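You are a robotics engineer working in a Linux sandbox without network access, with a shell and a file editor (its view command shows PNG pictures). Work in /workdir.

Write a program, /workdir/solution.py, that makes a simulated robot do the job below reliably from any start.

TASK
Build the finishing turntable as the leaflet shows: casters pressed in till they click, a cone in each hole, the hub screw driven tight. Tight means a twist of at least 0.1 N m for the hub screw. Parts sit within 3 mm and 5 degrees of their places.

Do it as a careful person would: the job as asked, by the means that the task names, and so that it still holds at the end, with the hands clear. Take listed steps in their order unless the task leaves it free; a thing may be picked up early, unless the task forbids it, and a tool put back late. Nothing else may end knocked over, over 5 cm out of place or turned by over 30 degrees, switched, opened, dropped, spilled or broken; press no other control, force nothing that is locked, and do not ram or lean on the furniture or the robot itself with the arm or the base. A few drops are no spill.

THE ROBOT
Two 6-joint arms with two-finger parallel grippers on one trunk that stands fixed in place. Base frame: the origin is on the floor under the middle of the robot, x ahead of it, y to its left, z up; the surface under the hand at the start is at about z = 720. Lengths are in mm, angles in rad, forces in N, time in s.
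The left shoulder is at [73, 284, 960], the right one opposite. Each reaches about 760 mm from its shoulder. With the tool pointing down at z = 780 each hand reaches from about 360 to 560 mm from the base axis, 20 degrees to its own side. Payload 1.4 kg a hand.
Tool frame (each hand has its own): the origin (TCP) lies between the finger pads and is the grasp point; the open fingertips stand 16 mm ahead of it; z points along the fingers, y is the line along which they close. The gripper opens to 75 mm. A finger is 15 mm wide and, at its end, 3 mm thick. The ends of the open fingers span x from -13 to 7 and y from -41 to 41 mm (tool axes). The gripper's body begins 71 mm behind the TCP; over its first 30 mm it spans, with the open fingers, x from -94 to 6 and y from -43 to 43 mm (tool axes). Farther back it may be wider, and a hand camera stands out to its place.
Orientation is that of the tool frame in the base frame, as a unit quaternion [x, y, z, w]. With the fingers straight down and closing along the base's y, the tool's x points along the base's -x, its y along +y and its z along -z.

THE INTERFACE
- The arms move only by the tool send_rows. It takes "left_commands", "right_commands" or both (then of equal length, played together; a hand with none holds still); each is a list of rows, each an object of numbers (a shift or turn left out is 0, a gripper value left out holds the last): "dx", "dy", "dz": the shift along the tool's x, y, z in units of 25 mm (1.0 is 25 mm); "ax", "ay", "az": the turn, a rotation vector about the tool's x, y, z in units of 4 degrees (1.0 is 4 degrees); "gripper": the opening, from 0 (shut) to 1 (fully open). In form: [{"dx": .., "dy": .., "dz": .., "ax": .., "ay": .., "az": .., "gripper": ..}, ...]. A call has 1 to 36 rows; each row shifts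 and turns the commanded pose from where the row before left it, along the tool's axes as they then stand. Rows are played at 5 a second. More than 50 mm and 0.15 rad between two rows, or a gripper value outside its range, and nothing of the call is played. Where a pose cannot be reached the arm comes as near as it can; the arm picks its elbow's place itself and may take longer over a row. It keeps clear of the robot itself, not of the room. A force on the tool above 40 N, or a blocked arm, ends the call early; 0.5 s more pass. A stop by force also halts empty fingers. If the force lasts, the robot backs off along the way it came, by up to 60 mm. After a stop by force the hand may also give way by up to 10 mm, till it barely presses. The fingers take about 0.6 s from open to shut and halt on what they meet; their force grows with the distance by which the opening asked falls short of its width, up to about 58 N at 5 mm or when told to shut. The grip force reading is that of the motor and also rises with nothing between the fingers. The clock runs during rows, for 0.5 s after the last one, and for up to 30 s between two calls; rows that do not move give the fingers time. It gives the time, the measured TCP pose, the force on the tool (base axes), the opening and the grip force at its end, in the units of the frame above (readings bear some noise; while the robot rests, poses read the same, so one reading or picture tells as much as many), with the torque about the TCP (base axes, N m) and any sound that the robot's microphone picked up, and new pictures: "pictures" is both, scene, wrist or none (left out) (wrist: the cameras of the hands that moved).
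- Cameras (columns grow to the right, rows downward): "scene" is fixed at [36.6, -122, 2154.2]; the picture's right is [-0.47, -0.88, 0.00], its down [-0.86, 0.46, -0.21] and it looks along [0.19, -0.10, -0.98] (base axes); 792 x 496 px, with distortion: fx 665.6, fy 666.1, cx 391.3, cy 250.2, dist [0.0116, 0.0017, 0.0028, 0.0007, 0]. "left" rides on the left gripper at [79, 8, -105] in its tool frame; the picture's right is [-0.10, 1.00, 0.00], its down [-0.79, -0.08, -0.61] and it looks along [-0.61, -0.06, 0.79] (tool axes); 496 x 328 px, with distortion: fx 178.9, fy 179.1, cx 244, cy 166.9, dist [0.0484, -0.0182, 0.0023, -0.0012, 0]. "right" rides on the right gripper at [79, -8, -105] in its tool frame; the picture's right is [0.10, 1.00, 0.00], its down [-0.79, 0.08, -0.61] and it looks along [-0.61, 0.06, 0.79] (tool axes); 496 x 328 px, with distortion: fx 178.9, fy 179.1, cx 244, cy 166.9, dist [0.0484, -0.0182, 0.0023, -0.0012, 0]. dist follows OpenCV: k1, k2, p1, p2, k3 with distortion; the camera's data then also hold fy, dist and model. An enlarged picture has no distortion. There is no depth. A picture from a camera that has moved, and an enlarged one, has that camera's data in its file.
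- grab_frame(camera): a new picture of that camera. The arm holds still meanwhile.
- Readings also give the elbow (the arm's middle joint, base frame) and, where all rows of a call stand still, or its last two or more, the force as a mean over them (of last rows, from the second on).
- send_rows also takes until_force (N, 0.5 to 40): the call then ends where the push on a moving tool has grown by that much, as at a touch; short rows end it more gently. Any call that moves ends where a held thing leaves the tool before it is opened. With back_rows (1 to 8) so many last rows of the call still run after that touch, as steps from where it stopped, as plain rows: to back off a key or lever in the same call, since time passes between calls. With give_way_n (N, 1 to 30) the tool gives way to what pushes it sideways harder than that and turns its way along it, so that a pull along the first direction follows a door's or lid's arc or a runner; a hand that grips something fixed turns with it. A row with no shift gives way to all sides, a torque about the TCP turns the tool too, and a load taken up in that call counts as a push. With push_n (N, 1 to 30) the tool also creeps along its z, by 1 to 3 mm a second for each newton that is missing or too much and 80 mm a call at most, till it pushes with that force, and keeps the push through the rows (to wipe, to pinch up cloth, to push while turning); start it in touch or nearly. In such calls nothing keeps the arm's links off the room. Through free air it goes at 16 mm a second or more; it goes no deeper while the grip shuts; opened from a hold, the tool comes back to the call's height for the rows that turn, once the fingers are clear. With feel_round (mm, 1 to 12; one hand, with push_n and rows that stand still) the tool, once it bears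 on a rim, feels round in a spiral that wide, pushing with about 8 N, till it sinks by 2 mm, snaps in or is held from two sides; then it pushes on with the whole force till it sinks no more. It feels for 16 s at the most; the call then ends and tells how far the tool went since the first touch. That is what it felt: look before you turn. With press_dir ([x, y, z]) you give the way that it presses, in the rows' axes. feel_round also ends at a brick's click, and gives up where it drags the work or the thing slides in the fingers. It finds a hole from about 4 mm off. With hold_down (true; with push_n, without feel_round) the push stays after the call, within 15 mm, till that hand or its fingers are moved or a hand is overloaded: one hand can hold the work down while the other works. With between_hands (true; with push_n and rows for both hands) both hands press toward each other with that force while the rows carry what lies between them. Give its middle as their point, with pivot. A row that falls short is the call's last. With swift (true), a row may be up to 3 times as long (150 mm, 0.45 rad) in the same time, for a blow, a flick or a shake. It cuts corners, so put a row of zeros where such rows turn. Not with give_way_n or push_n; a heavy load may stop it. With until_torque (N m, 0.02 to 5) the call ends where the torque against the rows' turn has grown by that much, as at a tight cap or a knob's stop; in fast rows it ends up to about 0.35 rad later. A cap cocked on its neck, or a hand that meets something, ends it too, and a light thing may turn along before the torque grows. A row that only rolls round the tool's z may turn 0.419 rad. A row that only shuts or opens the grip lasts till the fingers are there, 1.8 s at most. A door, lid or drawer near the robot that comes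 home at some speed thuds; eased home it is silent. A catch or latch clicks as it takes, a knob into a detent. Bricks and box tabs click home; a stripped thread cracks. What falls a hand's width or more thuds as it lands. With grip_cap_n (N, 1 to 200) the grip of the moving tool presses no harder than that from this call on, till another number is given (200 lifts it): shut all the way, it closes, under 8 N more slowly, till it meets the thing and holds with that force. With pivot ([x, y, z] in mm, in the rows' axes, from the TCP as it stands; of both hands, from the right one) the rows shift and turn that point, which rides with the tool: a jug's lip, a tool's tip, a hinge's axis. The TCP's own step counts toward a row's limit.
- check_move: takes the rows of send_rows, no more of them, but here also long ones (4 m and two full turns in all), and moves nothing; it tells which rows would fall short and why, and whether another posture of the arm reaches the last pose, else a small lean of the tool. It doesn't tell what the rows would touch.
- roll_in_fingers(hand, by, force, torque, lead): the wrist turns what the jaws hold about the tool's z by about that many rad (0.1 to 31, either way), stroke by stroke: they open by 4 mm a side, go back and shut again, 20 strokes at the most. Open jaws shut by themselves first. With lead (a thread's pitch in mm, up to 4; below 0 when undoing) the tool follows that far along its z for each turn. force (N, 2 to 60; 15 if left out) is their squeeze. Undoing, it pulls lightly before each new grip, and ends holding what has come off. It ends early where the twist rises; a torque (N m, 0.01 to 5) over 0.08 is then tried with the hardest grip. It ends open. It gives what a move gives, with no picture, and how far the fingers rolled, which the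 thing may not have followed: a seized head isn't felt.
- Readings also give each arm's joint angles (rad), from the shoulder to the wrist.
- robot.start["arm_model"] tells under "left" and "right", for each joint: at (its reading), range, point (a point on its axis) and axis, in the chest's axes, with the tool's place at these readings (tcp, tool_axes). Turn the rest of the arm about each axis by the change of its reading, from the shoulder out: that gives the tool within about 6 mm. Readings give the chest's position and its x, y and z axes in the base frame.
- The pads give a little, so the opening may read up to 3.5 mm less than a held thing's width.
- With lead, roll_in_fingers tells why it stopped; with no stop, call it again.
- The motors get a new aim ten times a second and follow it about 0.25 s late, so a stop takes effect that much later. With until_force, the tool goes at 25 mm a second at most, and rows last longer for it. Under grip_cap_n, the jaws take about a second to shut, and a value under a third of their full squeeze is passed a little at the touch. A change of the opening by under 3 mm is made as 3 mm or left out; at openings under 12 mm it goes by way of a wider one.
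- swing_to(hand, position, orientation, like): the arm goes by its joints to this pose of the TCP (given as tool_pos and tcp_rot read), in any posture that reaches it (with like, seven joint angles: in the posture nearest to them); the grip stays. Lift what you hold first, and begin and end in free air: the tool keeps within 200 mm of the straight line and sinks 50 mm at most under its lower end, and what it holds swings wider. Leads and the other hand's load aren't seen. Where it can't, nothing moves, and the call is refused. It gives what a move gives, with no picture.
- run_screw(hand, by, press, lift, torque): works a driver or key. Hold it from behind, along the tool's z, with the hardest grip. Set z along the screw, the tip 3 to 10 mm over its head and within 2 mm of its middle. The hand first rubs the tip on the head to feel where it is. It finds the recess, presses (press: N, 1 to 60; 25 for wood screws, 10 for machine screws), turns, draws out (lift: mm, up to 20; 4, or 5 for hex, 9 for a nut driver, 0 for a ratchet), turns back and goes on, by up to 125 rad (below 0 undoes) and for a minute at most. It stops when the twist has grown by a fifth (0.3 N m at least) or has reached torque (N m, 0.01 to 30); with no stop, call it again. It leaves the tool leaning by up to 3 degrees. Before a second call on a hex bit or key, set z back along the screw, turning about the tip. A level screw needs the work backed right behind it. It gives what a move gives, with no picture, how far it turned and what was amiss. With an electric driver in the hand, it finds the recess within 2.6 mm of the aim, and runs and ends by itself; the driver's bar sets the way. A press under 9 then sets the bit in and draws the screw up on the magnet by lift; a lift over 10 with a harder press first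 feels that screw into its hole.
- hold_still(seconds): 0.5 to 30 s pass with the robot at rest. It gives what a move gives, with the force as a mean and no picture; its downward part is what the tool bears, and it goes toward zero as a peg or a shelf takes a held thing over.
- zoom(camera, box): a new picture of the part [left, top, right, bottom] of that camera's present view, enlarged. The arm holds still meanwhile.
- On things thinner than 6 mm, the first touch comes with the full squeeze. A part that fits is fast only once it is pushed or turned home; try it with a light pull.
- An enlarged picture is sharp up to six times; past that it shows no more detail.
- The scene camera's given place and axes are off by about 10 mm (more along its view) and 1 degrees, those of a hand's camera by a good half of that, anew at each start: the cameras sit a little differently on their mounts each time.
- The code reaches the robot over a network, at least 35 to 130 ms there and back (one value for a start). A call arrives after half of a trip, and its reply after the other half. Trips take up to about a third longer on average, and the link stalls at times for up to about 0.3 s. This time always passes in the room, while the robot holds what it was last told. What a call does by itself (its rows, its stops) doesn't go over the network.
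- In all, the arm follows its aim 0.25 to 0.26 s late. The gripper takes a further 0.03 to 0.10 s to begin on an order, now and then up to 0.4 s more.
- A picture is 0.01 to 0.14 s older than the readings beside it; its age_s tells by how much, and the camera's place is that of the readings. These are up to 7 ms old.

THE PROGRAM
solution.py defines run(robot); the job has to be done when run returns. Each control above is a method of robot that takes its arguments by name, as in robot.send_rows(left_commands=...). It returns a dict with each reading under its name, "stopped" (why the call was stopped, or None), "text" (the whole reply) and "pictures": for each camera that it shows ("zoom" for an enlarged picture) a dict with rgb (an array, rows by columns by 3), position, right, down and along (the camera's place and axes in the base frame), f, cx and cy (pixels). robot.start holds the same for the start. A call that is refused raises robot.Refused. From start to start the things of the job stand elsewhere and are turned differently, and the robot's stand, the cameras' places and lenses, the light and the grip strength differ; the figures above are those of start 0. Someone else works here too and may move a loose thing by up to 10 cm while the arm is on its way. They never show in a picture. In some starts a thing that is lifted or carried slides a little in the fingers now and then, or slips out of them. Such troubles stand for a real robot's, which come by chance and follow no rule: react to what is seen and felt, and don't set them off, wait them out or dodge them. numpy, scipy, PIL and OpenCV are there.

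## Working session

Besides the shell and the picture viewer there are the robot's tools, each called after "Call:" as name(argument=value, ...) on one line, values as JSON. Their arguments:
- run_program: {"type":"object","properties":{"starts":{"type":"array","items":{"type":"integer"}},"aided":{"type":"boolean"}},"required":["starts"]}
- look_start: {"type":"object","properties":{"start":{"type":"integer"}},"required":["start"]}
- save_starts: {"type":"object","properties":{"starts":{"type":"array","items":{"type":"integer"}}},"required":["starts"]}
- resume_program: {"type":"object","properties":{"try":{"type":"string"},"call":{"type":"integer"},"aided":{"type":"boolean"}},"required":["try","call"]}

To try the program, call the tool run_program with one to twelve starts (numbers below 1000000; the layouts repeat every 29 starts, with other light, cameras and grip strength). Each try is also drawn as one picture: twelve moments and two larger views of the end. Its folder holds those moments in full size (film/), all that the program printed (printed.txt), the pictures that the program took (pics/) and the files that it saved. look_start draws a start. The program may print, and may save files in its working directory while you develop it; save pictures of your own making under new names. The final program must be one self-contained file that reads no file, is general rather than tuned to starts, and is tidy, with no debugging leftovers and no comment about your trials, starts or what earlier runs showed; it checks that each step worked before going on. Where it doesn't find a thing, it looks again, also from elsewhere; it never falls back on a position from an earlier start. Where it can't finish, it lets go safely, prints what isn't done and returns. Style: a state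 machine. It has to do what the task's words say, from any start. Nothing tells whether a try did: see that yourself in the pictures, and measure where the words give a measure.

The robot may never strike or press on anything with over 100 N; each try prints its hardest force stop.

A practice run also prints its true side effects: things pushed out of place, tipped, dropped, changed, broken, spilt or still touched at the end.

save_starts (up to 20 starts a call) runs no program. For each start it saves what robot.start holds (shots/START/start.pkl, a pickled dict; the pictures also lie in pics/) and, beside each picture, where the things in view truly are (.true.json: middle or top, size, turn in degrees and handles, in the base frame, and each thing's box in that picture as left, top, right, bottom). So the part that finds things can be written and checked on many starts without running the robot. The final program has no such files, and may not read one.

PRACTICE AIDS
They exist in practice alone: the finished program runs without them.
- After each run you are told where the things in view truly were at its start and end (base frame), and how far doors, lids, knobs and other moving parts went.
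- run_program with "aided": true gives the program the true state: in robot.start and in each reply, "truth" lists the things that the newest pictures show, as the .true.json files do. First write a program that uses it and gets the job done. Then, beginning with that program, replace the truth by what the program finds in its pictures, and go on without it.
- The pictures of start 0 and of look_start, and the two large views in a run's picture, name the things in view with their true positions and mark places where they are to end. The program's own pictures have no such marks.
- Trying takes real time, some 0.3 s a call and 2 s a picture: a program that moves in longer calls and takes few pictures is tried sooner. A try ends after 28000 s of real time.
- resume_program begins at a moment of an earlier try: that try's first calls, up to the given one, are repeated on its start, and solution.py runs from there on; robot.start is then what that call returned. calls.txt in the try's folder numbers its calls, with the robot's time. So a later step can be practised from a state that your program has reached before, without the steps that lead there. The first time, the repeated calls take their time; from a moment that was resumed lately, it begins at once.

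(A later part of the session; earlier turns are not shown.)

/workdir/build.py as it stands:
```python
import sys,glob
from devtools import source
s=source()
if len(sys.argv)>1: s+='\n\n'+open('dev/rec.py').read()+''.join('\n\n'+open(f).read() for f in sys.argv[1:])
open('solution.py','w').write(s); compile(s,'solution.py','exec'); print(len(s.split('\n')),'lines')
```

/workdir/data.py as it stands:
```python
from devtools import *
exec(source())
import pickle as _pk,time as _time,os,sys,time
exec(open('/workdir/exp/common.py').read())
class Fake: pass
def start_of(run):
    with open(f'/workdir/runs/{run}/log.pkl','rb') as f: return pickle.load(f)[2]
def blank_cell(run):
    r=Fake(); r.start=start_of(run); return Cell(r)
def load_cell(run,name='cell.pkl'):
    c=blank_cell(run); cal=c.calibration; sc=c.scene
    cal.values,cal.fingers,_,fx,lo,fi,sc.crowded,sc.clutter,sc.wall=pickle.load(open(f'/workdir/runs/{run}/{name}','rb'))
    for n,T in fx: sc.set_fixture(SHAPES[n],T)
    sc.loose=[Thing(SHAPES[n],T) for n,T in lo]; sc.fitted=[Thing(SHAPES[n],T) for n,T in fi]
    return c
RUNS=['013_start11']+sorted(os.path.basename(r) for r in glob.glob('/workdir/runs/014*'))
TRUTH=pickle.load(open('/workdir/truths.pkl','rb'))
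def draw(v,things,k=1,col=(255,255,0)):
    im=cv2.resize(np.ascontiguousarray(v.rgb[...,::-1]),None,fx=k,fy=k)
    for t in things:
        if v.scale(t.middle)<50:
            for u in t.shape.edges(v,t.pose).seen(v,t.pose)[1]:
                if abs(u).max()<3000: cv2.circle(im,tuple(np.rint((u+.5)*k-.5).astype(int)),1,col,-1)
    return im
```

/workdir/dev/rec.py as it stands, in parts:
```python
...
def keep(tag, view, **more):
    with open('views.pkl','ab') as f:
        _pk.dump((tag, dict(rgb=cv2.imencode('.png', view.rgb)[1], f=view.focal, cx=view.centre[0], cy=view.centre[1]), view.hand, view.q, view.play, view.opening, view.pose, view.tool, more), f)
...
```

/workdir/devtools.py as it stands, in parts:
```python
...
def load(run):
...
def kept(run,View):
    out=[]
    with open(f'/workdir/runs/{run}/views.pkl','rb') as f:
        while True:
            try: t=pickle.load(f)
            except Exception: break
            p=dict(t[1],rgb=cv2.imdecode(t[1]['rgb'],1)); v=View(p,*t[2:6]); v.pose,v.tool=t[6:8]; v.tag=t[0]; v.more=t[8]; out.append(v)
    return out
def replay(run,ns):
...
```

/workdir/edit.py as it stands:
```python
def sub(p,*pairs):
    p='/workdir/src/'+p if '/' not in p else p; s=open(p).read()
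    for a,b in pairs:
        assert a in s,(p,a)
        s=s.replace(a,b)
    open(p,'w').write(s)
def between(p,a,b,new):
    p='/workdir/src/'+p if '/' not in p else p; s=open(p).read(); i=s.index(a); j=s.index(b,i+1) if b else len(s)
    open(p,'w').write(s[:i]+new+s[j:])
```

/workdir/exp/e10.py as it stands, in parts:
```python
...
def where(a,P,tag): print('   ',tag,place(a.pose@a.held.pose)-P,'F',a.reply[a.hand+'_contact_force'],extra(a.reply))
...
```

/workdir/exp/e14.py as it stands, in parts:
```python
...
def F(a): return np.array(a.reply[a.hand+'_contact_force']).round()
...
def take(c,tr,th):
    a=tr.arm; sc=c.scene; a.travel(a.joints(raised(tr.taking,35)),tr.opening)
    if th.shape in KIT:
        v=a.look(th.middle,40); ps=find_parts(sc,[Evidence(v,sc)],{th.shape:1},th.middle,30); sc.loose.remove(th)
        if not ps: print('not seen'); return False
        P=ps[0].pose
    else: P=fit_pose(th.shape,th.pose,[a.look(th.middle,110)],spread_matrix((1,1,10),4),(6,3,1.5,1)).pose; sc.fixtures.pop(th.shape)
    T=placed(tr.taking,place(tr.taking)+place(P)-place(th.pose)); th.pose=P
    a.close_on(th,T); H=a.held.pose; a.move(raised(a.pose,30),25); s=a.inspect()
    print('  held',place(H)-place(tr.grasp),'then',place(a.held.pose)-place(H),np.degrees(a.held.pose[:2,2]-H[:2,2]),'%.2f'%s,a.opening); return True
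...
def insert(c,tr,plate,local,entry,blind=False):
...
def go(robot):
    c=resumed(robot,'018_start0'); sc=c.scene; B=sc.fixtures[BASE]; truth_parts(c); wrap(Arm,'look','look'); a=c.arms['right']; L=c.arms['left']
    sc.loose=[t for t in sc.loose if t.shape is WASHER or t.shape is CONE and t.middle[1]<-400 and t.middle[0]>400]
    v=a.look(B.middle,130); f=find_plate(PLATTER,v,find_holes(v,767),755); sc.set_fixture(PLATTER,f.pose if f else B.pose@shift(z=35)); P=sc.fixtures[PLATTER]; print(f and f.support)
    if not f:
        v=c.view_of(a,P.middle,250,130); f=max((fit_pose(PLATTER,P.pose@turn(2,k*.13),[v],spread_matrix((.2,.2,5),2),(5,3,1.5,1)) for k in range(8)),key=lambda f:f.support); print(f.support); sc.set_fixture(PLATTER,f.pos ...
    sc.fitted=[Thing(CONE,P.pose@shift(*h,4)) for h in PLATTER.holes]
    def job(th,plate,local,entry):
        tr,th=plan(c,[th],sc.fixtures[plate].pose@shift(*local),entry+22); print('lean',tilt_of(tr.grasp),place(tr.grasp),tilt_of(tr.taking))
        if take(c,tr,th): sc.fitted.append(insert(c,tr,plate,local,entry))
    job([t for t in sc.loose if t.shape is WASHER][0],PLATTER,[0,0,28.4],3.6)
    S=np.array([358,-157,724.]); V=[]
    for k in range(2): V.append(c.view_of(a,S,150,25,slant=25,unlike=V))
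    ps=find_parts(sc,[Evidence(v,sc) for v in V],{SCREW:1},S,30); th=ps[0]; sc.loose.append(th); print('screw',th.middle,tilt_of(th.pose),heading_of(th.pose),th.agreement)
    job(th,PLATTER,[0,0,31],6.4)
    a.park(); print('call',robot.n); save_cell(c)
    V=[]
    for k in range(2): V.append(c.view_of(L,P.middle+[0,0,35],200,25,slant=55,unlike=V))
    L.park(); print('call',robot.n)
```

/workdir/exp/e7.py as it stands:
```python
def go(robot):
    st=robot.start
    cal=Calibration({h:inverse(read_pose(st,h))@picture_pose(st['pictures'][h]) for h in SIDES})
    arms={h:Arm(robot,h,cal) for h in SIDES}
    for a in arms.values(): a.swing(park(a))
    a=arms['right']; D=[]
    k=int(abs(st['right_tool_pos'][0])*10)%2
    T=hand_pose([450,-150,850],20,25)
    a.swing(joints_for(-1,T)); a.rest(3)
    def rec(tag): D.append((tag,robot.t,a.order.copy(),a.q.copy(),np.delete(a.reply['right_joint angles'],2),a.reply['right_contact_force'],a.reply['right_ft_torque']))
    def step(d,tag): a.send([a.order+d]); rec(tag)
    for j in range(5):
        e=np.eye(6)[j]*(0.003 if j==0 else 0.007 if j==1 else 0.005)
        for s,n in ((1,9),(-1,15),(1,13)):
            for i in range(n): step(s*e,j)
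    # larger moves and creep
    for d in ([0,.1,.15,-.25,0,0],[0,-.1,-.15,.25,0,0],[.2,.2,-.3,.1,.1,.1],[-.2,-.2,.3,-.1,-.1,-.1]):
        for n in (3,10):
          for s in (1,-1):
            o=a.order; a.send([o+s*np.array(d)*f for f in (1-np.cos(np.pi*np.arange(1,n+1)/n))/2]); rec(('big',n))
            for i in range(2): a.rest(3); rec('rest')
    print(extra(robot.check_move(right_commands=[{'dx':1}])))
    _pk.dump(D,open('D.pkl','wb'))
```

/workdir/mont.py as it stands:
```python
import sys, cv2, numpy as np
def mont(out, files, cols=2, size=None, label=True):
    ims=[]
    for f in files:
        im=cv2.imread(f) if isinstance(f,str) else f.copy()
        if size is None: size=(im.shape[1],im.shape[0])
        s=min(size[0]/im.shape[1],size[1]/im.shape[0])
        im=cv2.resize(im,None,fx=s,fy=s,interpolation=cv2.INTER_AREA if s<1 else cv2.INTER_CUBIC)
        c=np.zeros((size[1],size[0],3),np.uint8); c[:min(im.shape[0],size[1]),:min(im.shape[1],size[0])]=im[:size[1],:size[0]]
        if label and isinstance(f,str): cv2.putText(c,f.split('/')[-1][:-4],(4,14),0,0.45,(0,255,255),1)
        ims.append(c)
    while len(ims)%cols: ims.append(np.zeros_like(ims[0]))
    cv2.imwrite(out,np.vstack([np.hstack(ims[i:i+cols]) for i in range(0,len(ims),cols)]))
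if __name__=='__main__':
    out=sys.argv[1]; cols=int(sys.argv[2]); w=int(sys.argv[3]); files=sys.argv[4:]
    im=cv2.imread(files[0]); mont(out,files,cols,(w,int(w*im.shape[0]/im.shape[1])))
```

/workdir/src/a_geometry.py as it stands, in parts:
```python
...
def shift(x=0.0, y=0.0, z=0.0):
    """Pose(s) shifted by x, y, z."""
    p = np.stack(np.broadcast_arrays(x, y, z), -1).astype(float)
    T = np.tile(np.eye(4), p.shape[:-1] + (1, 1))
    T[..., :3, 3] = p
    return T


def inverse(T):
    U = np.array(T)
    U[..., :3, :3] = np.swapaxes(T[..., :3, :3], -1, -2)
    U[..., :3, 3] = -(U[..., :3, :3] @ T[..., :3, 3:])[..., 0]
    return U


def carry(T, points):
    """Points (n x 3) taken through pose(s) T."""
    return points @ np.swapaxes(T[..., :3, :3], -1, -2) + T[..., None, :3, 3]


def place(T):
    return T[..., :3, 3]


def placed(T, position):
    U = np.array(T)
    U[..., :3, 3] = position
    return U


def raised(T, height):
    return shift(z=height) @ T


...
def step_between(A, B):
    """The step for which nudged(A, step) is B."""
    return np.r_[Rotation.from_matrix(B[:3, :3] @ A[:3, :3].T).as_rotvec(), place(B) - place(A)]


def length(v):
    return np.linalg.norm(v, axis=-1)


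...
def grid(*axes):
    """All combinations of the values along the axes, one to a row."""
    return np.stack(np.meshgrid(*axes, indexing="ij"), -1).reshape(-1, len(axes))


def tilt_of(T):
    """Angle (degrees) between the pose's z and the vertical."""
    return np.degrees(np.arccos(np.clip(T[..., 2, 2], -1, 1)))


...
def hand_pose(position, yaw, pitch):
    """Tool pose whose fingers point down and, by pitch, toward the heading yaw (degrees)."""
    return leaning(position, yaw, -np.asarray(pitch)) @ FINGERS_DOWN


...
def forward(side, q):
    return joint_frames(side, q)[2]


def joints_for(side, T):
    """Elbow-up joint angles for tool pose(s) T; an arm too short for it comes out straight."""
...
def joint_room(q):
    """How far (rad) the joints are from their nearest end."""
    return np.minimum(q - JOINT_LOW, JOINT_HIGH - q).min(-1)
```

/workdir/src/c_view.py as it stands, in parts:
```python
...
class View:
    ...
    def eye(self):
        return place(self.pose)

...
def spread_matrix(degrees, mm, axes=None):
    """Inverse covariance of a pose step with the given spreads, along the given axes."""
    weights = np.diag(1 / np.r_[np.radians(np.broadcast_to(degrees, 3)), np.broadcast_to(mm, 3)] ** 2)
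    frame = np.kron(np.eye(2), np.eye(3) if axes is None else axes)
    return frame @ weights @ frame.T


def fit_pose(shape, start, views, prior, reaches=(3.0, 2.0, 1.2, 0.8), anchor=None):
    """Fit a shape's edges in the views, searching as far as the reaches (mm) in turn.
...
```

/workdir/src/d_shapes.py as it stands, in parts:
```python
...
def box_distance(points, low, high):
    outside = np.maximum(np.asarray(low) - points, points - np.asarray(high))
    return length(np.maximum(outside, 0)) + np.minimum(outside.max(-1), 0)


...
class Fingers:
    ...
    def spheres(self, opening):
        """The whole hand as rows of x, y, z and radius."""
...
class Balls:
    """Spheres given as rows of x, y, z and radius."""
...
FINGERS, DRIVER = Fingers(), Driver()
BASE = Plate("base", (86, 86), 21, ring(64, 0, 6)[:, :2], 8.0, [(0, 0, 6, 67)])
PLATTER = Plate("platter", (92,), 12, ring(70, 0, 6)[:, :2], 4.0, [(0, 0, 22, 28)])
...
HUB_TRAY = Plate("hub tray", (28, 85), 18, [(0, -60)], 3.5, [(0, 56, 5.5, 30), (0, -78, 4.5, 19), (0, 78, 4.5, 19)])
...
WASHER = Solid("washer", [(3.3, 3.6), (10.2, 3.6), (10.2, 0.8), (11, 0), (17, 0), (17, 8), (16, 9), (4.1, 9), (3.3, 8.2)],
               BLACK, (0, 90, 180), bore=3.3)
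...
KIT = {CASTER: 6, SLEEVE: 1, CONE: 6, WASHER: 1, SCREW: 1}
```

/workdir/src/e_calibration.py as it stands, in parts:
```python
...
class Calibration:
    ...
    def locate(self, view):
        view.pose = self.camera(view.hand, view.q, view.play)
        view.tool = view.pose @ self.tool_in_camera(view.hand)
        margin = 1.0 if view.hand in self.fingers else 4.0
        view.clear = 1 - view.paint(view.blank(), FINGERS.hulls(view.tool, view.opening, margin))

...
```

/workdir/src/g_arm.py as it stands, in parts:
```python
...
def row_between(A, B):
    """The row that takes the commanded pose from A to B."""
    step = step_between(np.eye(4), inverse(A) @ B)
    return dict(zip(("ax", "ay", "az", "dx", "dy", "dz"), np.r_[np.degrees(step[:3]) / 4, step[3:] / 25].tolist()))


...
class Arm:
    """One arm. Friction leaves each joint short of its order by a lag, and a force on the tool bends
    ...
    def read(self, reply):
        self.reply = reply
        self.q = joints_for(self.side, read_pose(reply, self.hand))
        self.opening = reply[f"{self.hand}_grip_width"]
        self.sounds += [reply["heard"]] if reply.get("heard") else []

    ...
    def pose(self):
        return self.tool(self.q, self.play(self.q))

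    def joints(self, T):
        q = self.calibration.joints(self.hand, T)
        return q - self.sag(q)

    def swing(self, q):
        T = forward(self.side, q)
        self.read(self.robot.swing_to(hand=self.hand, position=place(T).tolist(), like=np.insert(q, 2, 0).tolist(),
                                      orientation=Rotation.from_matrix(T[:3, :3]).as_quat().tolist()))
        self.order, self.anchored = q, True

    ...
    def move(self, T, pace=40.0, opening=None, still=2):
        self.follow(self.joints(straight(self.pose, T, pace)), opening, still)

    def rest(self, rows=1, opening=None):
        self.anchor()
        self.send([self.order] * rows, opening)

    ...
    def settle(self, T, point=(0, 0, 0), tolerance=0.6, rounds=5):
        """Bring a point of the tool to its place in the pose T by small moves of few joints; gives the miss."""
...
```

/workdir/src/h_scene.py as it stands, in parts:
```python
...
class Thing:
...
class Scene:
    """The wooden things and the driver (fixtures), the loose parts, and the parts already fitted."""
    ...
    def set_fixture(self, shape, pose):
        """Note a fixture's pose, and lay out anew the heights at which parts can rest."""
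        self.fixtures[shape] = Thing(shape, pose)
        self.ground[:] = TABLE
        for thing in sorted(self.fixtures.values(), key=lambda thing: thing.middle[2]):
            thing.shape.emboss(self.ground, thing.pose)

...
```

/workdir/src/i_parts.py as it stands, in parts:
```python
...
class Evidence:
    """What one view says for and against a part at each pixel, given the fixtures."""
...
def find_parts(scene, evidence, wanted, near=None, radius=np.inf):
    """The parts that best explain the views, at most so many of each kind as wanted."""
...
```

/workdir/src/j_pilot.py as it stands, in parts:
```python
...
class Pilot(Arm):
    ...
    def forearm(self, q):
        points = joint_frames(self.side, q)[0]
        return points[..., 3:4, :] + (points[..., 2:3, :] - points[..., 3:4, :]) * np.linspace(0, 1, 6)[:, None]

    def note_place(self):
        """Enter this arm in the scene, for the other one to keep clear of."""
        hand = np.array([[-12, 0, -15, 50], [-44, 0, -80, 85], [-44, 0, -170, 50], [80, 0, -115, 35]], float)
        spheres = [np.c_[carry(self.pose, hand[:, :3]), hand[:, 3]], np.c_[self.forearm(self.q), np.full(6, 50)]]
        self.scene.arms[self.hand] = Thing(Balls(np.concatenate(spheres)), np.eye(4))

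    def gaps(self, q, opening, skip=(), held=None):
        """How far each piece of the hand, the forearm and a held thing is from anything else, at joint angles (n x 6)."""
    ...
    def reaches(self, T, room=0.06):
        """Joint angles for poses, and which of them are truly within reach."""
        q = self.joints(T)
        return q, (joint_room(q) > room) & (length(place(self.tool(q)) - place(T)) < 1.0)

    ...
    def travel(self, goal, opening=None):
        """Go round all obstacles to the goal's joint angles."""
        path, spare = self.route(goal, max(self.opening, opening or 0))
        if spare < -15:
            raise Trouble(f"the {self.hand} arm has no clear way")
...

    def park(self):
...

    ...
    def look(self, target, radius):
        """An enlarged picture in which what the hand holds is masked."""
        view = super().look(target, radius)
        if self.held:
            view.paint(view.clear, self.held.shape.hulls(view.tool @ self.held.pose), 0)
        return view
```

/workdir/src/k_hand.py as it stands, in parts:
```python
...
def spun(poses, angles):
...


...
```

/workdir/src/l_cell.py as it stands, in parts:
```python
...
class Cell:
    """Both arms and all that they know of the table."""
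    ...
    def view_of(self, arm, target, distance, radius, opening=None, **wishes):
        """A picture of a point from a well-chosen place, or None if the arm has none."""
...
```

View /workdir/view/a.png

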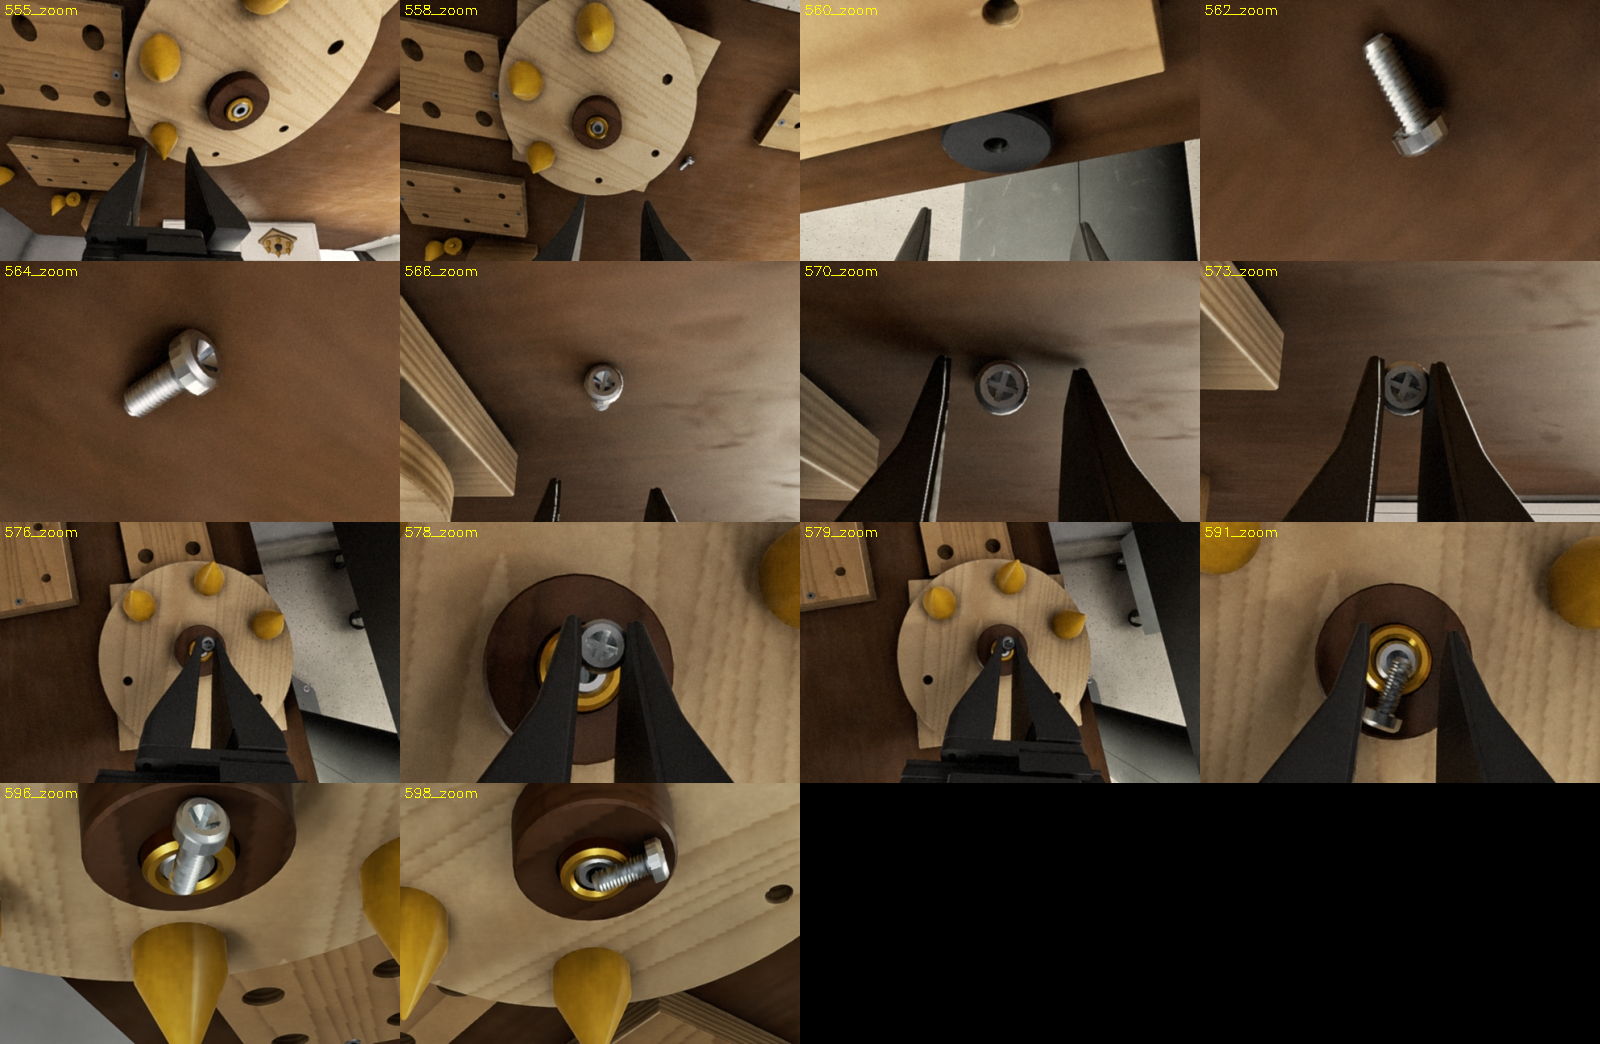

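```bash
cd /workdir; python - <<'E'
from edit import *
sub('j_pilot.py',("""        self.scene.arms[self.hand] = Thing(Balls(np.concatenate(spheres)), np.eye(4))""",
"""        if self.held:
            spheres.append(np.c_[carry(self.pose @ self.held.pose, self.held.shape.spheres[:, :3]), self.held.shape.spheres[:, 3]])
        self.scene.arms[self.hand] = Thing(Balls(np.concatenate(spheres)), np.eye(4))"""))
s=open('exp/e14.py').read()
s=s.replace("""a=tr.arm; sc=c.scene; a.travel(a.joints(raised(tr.taking,35)),tr.opening)
    if th.shape in KIT:
        v=a.look(th.middle,40); ps=find_parts(sc,[Evidence(v,sc)],{th.shape:1},th.middle,30); sc.loose.remove(th)""","""a=tr.arm; sc=c.scene
    if th.shape in KIT:
        v=c.view_of(a,th.middle,170,40,slant=15,skip=[th]); ps=find_parts(sc,[Evidence(v,sc)],{th.shape:1},th.middle,30); a.travel(a.joints(raised(tr.taking,35)),tr.opening); sc.loose.remove(th)""")
s=s.replace("L.park(); print('call',robot.n)","L.park(); print('call',robot.n); drv(c,P.pose@shift(z=51.5))")
s+='''
def plan_driver(c,head):
    sc=c.scene; D=sc.fixtures[DRIVER]; a=c.arms['right']
    h,p=grid(np.arange(150,200,8),np.arange(45,76,5)).T
    G=inverse(shift(z=h)@hand_pose(np.zeros(3),0,p)@shift(z=-2)); T=D.pose@inverse(G)
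    def cost(T,lift,skip):
        q,fine=a.reaches(T,.03); q2,f2=a.reaches(raised(T,lift),.0); g=a.gaps(q,60,skip).min(1)
        return np.where(fine&f2&(g>5),12*np.maximum(.35-np.minimum(joint_room(q),joint_room(q2)),0)+.3*q[:,5]**2+2*(q[:,4]-np.pi/2)**2,np.inf)
    c1=cost(T,80,[]); S=(spun(placed(np.eye(4),place(head)),np.arange(0,360,10))@inverse(G)[:,None])
    c2=cost(S.reshape(-1,4,4),30,[]).reshape(S.shape[:2]); k=(c1+c2.min(1)+((p-55)/15)**2).argmin()
    print('driver grip',h[k],p[k],c1[k],c2[k].min(),a.joints(T[k]),a.joints(S[k,c2[k].argmin()])); return G[k],T[k],S[k,c2[k].argmin()]
def drv(c,head):
    sc=c.scene; D=sc.fixtures[DRIVER]; a=c.arms['right']; L=c.arms['left']; G,T,S=plan_driver(c,head)
    a.travel(a.joints(T@shift(z=-75)),75); v=a.look(D.middle+[0,0,20],130)
    f=fit_pose(DRIVER,D.pose,[v],spread_matrix((1,1,5),(3,3,2)),(5,3,1.5,1)); print('fit',step_between(D.pose,f.pose),f.support); D.pose=f.pose; T=D.pose@inverse(G)
    a.move(T,15); print('settle',a.settle(T,(0,0,0),1.2,4)); v=a.look(D.middle+[0,0,20],130); a.rest(4,0); print('opening',a.opening,'call',c.robot.n); P0=a.pose
    sc.fixtures.pop(DRIVER); a.held=Thing(DRIVER,inverse(a.pose)@D.pose); v=Arm.look(a,D.middle+[0,0,20],130); keep('drv',v,held=a.held.pose)
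    a.move(raised(P0,78),10); print('lifted',a.foot-place(D.pose),F(a),a.sounds); v=Arm.look(a,a.foot+[0,0,140],130); keep('drv',v,held=a.held.pose)
    S=placed(S@G,place(head)+[0,0,12])@inverse(a.held.pose); a.travel(a.joints(raised(S,20))); a.move(S,10); print('settle',a.settle(S,place(a.held.pose),1,4),a.foot-place(head)); a.note_place()
    v=Arm.look(a,a.foot+[0,0,140],130); keep('drv',v,held=a.held.pose); V=[]
    for k in range(2):
        v=c.view_of(L,place(head)+[0,0,10],200,30,slant=65,unlike=V); V.append(v); keep('tip',v,tip=a.pose@a.held.pose,head=head)
        keep('tip',L.look(place(head)+[0,0,50],90),tip=a.pose@a.held.pose,head=head)
    print('call',c.robot.n); _pk.dump((a.held.pose,head,P0,D.pose,a.order,L.order),open('drv.pkl','wb'))
'''
open('exp/e15.py','w').write(s)
E
python build.py exp/common.py exp/e15.py; python - <<'E'
import sys; sys.path.insert(0,'/workdir')
from data import *
exec(open('exp/e15.py').read())
c=load_cell('019_start0'); 
for a in c.arms.values(): a.q=a.parked; a.note_place()
plan_driver(c,c.scene.fixtures[PLATTER].pose@shift(z=51.5))
E
```

```text
1936 linesTraceback (most recent call last):
  File "<stdin>", line 4, in <module>
  File "/workdir/data.py", line 11, in load_cell
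    c=blank_cell(run); cal=c.calibration; sc=c.scene
  File "/workdir/data.py", line 9, in blank_cell
    r=Fake(); r.start=start_of(run); return Cell(r)
                                            ~~~~^^^
  File "<string>", line 1699, in __init__
KeyError: 'left'
```

```bash
cd /workdir; python - <<'E'
import sys; sys.path.insert(0,'/workdir')
from data import *
exec(open('exp/e15.py').read())
c=load_cell('018_start0'); sc=c.scene; sc.set_fixture(PLATTER,sc.fixtures[BASE].pose@shift(z=35))
for a in c.arms.values(): a.q=a.parked; a.note_place()
plan_driver(c,c.scene.fixtures[PLATTER].pose@shift(z=51.5))
E
```

```text
driver grip 198 55 0.06966261728609793 0.01998643184640599 [-0.24  0.5   1.69 -0.01  1.39 -0.07] [ 0.13 -0.81  2.46  0.53  1.66  0.13]
```

Call:
resume_program(try="018_start0", call=505, aided=true)

```text
start 0: the program ran to its end; ended at 768 s after 19 calls; force stops 0; side effects: none; picture: runs/020_start0/film.png
truly, at the start (base frame, mm): turntable base middle [307.0, -278.0, 753.0], turned -97.0 degrees; bronze sleeve middle [296.0, -105.0, 743.0], turned -159.0 degrees; turntable platter middle [468.0, 76.0, 734.0], turned 76.0 degrees; hub washer middle [234.0, -39.0, 724.0], turned 177.0 degrees; painting cone middle [497.0, -128.0, 743.0], turned -64.0 degrees; painting cone middle [590.0, -493.0, 730.0], turned 121.0 degrees; painting cone middle [595.0, -528.0, 743.0], turned 140.0 degrees; painting cone middle [568.0, -197.0, 743.0], turned 105.0 degrees; painting cone middle [507.0, -596.0, 743.0], turned 40.0 degrees; painting cone middle [340.0, -625.0, 743.0], turned 41.0 degrees; ball caster middle [307.0, -571.0, 732.0], turned -16.0 degrees; ball caster middle [412.0, -153.0, 732.0], turned 96.0 degrees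; ball caster middle [458.0, -255.0, 732.0], turned 107.0 degrees; ball caster middle [445.0, -327.0, 732.0], turned 103.0 degrees; ball caster middle [499.0, -281.0, 732.0], turned 5.0 degrees; ball caster middle [227.0, -523.0, 732.0], turned -143.0 degrees
truly, at the end (base frame, mm): turntable base middle [307.0, -278.0, 753.0], turned -97.0 degrees; bronze sleeve middle [307.0, -279.0, 764.0], turned 173.0 degrees; turntable platter middle [308.0, -279.0, 769.0], turned 70.0 degrees; hub washer middle [234.0, -39.0, 724.0], turned 177.0 degrees; painting cone middle [238.0, -291.0, 782.0], turned -20.0 degrees; painting cone middle [590.0, -493.0, 730.0], turned 121.0 degrees; painting cone middle [595.0, -528.0, 743.0], turned 140.0 degrees; painting cone middle [352.0, -333.0, 782.0], turned 88.0 degrees; painting cone middle [507.0, -596.0, 743.0], turned 40.0 degrees; painting cone middle [284.0, -345.0, 782.0], turned 46.0 degrees; hub screw middle [360.0, -157.0, 724.0], turned -73.0 degrees; tusk wedge middle [292.0, 250.0, 728.0], turned -90.0 degrees; teal chest drawer middle [310.0, 406.0, 739.0], turned -92.0 degrees; yellow chest drawer middle [310.0, 324.0, 739.0], turned -90.0 degrees; tusk wedge middle [354.0, 250.0, 728.0], turned -86.0 degrees; red chest drawer middle [310.0, 488.0, 739.0], turned -88.0 degrees
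truly, parts that move: green electric screwdriver direction bar slides from -5 (shut) to 5 (open) mm: 5 at the start, 5 to 5 on the way, 5 at the end; green electric screwdriver shaft turns from 0 (shut) to 360 (open) degrees: -0 at the start, -0 to -0 on the way, -0 at the end
```

```bash
cd /workdir; sed 's/  */ /g; s/np.float64//g' runs/020_start0/out.txt | head -80;  python mont.py view/a.png 4 400 runs/020_start0/pics/*.png
```

```text
None
0.6545854909318571
== washer right cost 10.9 cpu 2.1 t 741.6
lean 150.0 [ 4.8 0. 18.2] 150.0
Traceback (most recent call last):
 File "solution.py", line 1799, in run
 try: go(robot)
 ~~^^^^^^^
 File "solution.py", line 1903, in go
 job([t for t in sc.loose if t.shape is WASHER][0],PLATTER,[0,0,28.4],3.6)
 ~~~^^^^^^^^^^^^^^^^^^^^^^^^^^^^^^^^^^^^^^^^^^^^^^^^^^^^^^^^^^^^^^^^^^^^^^
 File "solution.py", line 1902, in job
 if take(c,tr,th): sc.fitted.append(insert(c,tr,plate,local,entry))
 ~~~~^^^^^^^^^
 File "solution.py", line 1861, in take
 a.close_on(th,T); H=a.held.pose; a.move(raised(a.pose,30),25); s=a.inspect()
 ~~~~~~~~~~^^^^^^
 File "solution.py", line 1662, in close_on
 raise Trouble(f"the fingers shut to {self.opening} mm on the {part.shape.name}")
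<run_path>.Trouble: the fingers shut to 0.0 mm on the washer
```

View /workdir/view/a.png

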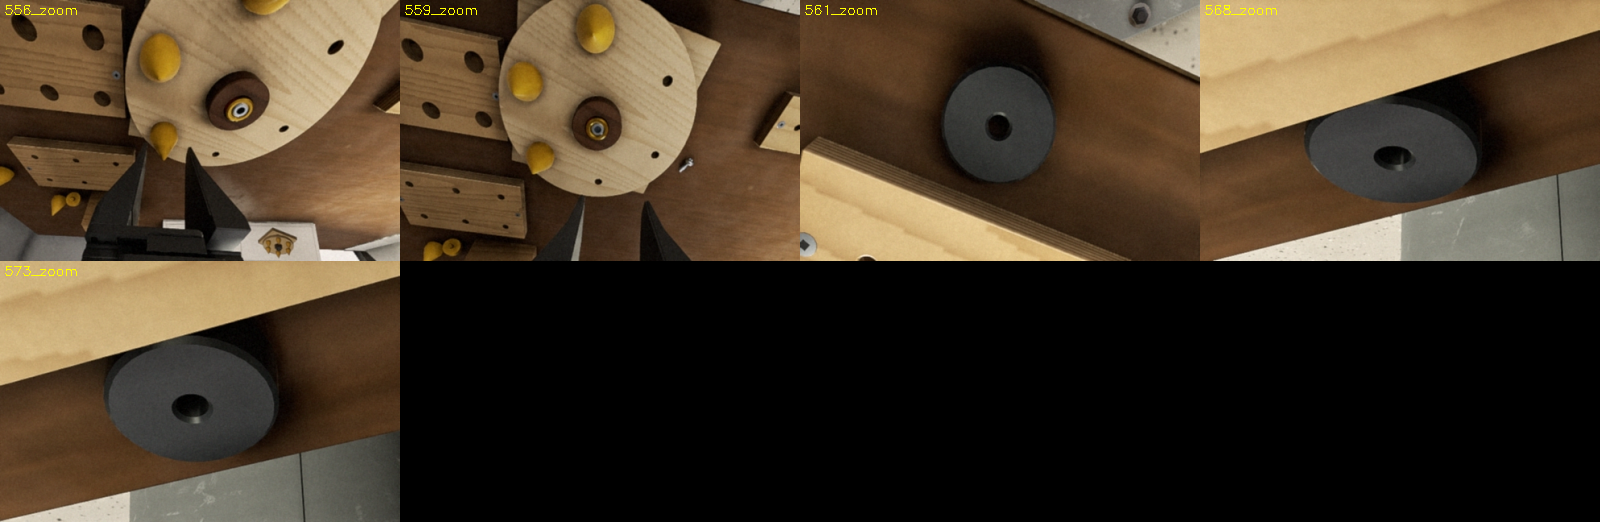

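```bash
cd /workdir; python - <<'E'
import sys; sys.path.insert(0,'/workdir')
from data import *
c=load_cell('018_start0'); sc=c.scene; sc.set_fixture(PLATTER,sc.fixtures[BASE].pose@shift(z=35))
V=kept('020_start0',View); ims=[]
for v in V: c.calibration.locate(v)
v=V[2]; ps=find_parts(sc,[Evidence(v,sc)],{WASHER:1})
for p in ps: print(p.middle,tilt_of(p.pose),p.agreement,p.gain)
for v in V[2:]:
    ims.append(draw(v,ps+[sc.fixtures[HUB_TRAY]])); print(place(v.tool),v.eye,v.opening)
mont('view/a.png',ims,3)
print([ (t['name'],t['centre'],t['yaw']) for t in TRUTH[0] if 'tray' in t['name'] or 'washer' in t['name']], place(sc.fixtures[HUB_TRAY].pose))
for n,k,r in load('020_start0')[-16:]: print(n,r['right_tool_pos'],r['right_contact_force'],r['right_grip_width']) if 'right_tool_pos' in r else 0
E
```

```text
[236.   -43.31 723.24] 0.01735742741125851 0.8798503224582117 868.3928057582972
[264.6  -21.98 825.42] [195.28 -54.66 940.62] 37.4
[216.01 -72.98 775.68] [ 342.27 -111.06  817.53] 41.4
[223.56 -64.7  800.16] [353.02 -93.54 839.55] 41.4
[('hub washer', [234.0, -39.0, 724.0], 177.0)] [288.65  -9.75 719.84]
send_rows [260.7, -14.2, 827.6] [-2.5, -2.2, -0.1] 37.4
send_rows [235.3, -42.9, 775.5] [0.9, 1.6, -2.0] 41.4
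send_rows [233.0, -42.0, 771.9] [0.6, -0.5, 0.8] 41.4
send_rows [226.8, -48.0, 773.7] [0.8, -0.3, -1.0] 41.4
send_rows [220.6, -54.6, 775.3] [1.4, 0.9, -1.1] 41.4
send_rows [213.6, -61.5, 777.1] [0.4, 0.8, -0.7] 41.4
send_rows [208.3, -68.5, 779.0] [1.9, 0.5, -1.2] 41.4
send_rows [202.1, -75.1, 781.6] [0.4, 1.5, -1.5] 41.4
send_rows [212.1, -65.5, 791.1] [-0.5, -1.3, -1.3] 41.4
send_rows [221.5, -54.8, 801.2] [-1.4, -1.2, -0.1] 41.4
send_rows [216.4, -60.3, 803.4] [-1.1, 0.1, 0.2] 41.4
send_rows [216.4, -60.2, 803.5] [-0.4, -0.7, -0.9] 0.0
```

View /workdir/view/a.png

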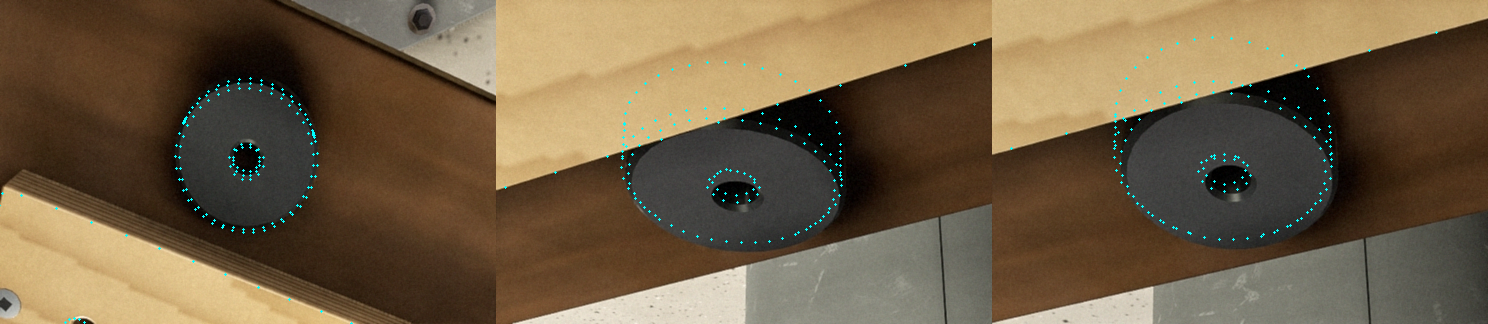

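```bash
cd /workdir; python - <<'E'
import sys; sys.path.insert(0,'/workdir')
from data import *
L=load('020_start0')
for i,h,o,q,pq,r,k in replay('020_start0',globals()): print(i,h,o,q,place(forward(-1,o)).round(),[l for l in r['text'].split('\n') if not l.startswith(('time_s','left_','right_','chest','truth'))][:2] if i in(7,8,9) else '')
for n,k,r in L[1:12]: print(n,r.get('right_joint angles'),r.get('right_tool_pos'),r.get('right_elbow'),len(k.get('right_commands',[])), r.get('stopped'))
print(L[7][2]['text'][:900])
E
```

```text
2 right [-0.12  0.31  2.18  0.49  1.53 -0.08] [-0.12  0.31  2.18  0.49  1.53 -0.08] [ 350. -331.  808.] 
3 right [0.13 0.07 2.04 0.93 1.57 0.12] [0.13 0.09 2.06 0.91 1.56 0.1 ] [ 319. -261.  906.] 
5 right [0.85 0.66 1.6  0.98 1.48 0.63] [0.85 0.64 1.63 0.97 1.49 0.62] [259. -10. 825.] 
7 right [ 0.81  0.48  2.09  0.67  1.02 -1.8 ] [ 0.82  0.51  2.08  0.68  1.03 -1.8 ] [237. -40. 782.] ["right joints allow a turn about the tool's z of: [4.014, -0.175]"]
8 right [ 0.84  0.63  2.11  0.56  1.01 -1.77] [ 0.82  0.52  2.08  0.67  1.03 -1.79] [222. -44. 734.] ["right hand out of reach, approached as far as the arm can: row 2 (row 2: the arm would meet the robot's body; short by 5.0 mm and 0.0 rad)", "right joints allow a turn about the tool's z of: [4.014, 0.0]"]
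9 right [ 0.84  0.59  2.1   0.61  1.01 -1.82] [ 0.82  0.52  2.08  0.72  1.03 -1.83] [222. -44. 748.] ["right joints allow a turn about the tool's z of: [4.014, -0.175]"]
10 right [ 0.84  0.59  2.1   0.66  1.01 -1.85] [ 0.82  0.52  2.08  0.76  1.03 -1.86] [215. -51. 750.] 
11 right [ 0.84  0.59  2.1   0.71  1.01 -1.87] [ 0.82  0.52  2.08  0.8   1.03 -1.88] [209. -58. 752.] 
12 right [ 0.84  0.59  2.1   0.75  1.05 -1.89] [ 0.82  0.52  2.08  0.85  1.04 -1.89] [206. -68. 753.] 
14 right [ 0.84  0.59  2.1   0.79  1.05 -1.91] [ 0.82  0.52  2.08  0.89  1.04 -1.91] [200. -75. 755.] 
15 right [ 0.84  0.59  2.04  0.83  1.05 -1.93] [ 0.82  0.52  2.02  0.94  1.04 -1.93] [211. -63. 764.] 
16 right [ 0.84  0.59  1.98  0.88  1.05 -1.95] [ 0.82  0.52  1.97  0.98  1.04 -1.96] [221. -52. 773.] 
17 right [ 0.84  0.59  1.98  0.92  1.05 -1.98] [ 0.82  0.52  1.96  1.02  1.05 -1.98] [215. -58. 776.] 
19 right [ 0.84  0.59  1.98  0.92  1.05 -1.98] [ 0.82  0.52  1.96  1.02  1.05 -1.98] [215. -58. 776.] 
zoom None None None 0 None
swing_to [-0.117, 0.312, 0.0, 2.182, 0.492, 1.527, -0.08] [349.4, -330.4, 808.2] [160.0, -312.1, 1211.0] 0 None
send_rows [0.124, 0.089, 0.0, 2.061, 0.913, 1.56, 0.103] [313.6, -261.9, 896.1] [103.1, -295.0, 1223.0] 10 None
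zoom None None None 0 None
send_rows [0.848, 0.639, 0.0, 1.627, 0.965, 1.492, 0.62] [260.7, -14.2, 827.6] [177.1, -167.1, 1172.0] 14 None
zoom None None None 0 None
send_rows [0.815, 0.508, 0.0, 2.082, 0.679, 1.031, -1.794] [235.3, -42.9, 775.5] [161.8, -192.0, 1191.0] 33 None
send_rows [0.824, 0.518, 0.0, 2.084, 0.668, 1.031, -1.789] [233.0, -42.0, 771.9] [163.0, -189.0, 1188.9] 7 None
send_rows [0.822, 0.517, 0.0, 2.082, 0.716, 1.03, -1.831] [226.8, -48.0, 773.7] [162.0, -189.9, 1189.1] 4 None
send_rows [0.822, 0.517, 0.0, 2.082, 0.759, 1.03, -1.855] [220.6, -54.6, 775.3] [161.9, -189.9, 1190.0] 4 None
send_rows [0.822, 0.517, 0.0, 2.082, 0.805, 1.03, -1.876] [213.6, -61.5, 777.1] [162.1, -189.9, 1189.2] 4 None
time_s: 754.9
left_tool_pos: [290.9, 372.2, 1062.1]
left_tcp_rot: [-0.014, 0.985, 0.006, 0.173]
left_contact_force: [-0.2, -0.2, -0.5]
left_mean force: [-0.21, -0.47, -0.1]
left_ft_torque: [0.01, -0.03, 0.0]
left_grip_width: 75.0
left_grasp_force: 0.1
left_joint angles: [-0.316, -0.209, 0.0, 1.677, 1.339, 1.48, -0.274]
left_elbow: [26.9, 288.9, 1218.0]
right_tool_pos: [235.3, -42.9, 775.5]
right_tcp_rot: [0.924, -0.269, -0.264, -0.071]
right_contact_force: [0.9, 1.6, -2.0]
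right_mean force: [1.39, 1.77, -1.1]
right_ft_torque: [-0.06, -0.03, -0.02]
right_grip_width: 41.4
right_grasp_force: 0.1
right_joint angles: [0.815, 0.508, 0.0, 2.082, 0.679, 1.031, -1.794]
right_elbow: [161.8, -192.0, 1191.0]
right joints allow a turn about the tool's z of: [4.014, -0.175]
chest position: [0.1, 0.0, 960.0]
chest axes: [[1.0, 0.0, 0.0], [0.0, 1.0, 0.0], [0.0, 0.0, 1.0]]
```

```bash
cd /workdir; python - <<'E'
import sys; sys.path.insert(0,'/workdir')
from data import *
L=load('020_start0'); print({k:v for k,v in L[8][2].items() if not k.startswith(('left_','right_','text','truth','pictures'))})
E
cat > exp/e16.py <<'E'
import os
def go(robot):
    n=int(os.getcwd().split('start')[-1]); rng=np.random.default_rng(n); c=Cell(robot); out=[]
    for a in c.arms.values(): a.swing(a.parked)
    for a in c.arms.values():
        k=0; S=FINGERS.spheres(45)
        while k<110:
            T=hand_pose([rng.uniform(195,330),a.side*rng.uniform(-250,700),rng.choice([rng.uniform(730,800),rng.uniform(730,1000)])],rng.uniform(-180,180),rng.uniform(-40,60))
            q=joints_for(a.side,T)
            if joint_room(q)<.03 or length(place(forward(a.side,q))-place(T))>1: continue
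            g=min((box_distance(carry(T,S[:,:3]),*Scene.SHELF)-S[:,3]).min(),box_distance(a.forearm(q),*Scene.SHELF).min()-45)
            if not -15<g<70: continue
            P=forward(a.side,np.linspace(a.order,q,2)); r=robot.check_move(**{a.hand+'_commands':[row_between(*P)]}); k+=1
            out.append((a.hand,T,q,g,r['text']))
            if k<3: print(r)
    _pk.dump(out,open('chk.pkl','wb'))
E
python build.py exp/common.py exp/e16.py
```

```text
{'stopped': None, 'time_s': 755.9, 'right hand out of reach, approached as far as the arm can': "row 2 (row 2: the arm would meet the robot's body; short by 5.0 mm and 0.0 rad)", "right joints allow a turn about the tool's z of": [4.014, 0.0], 'chest position': [0.1, 0.0, 960.0], 'chest axes': [[1.0, 0.0, 0.0], [0.0, 1.0, 0.0], [0.0, 0.0, 1.0]]}
1847 lines
```

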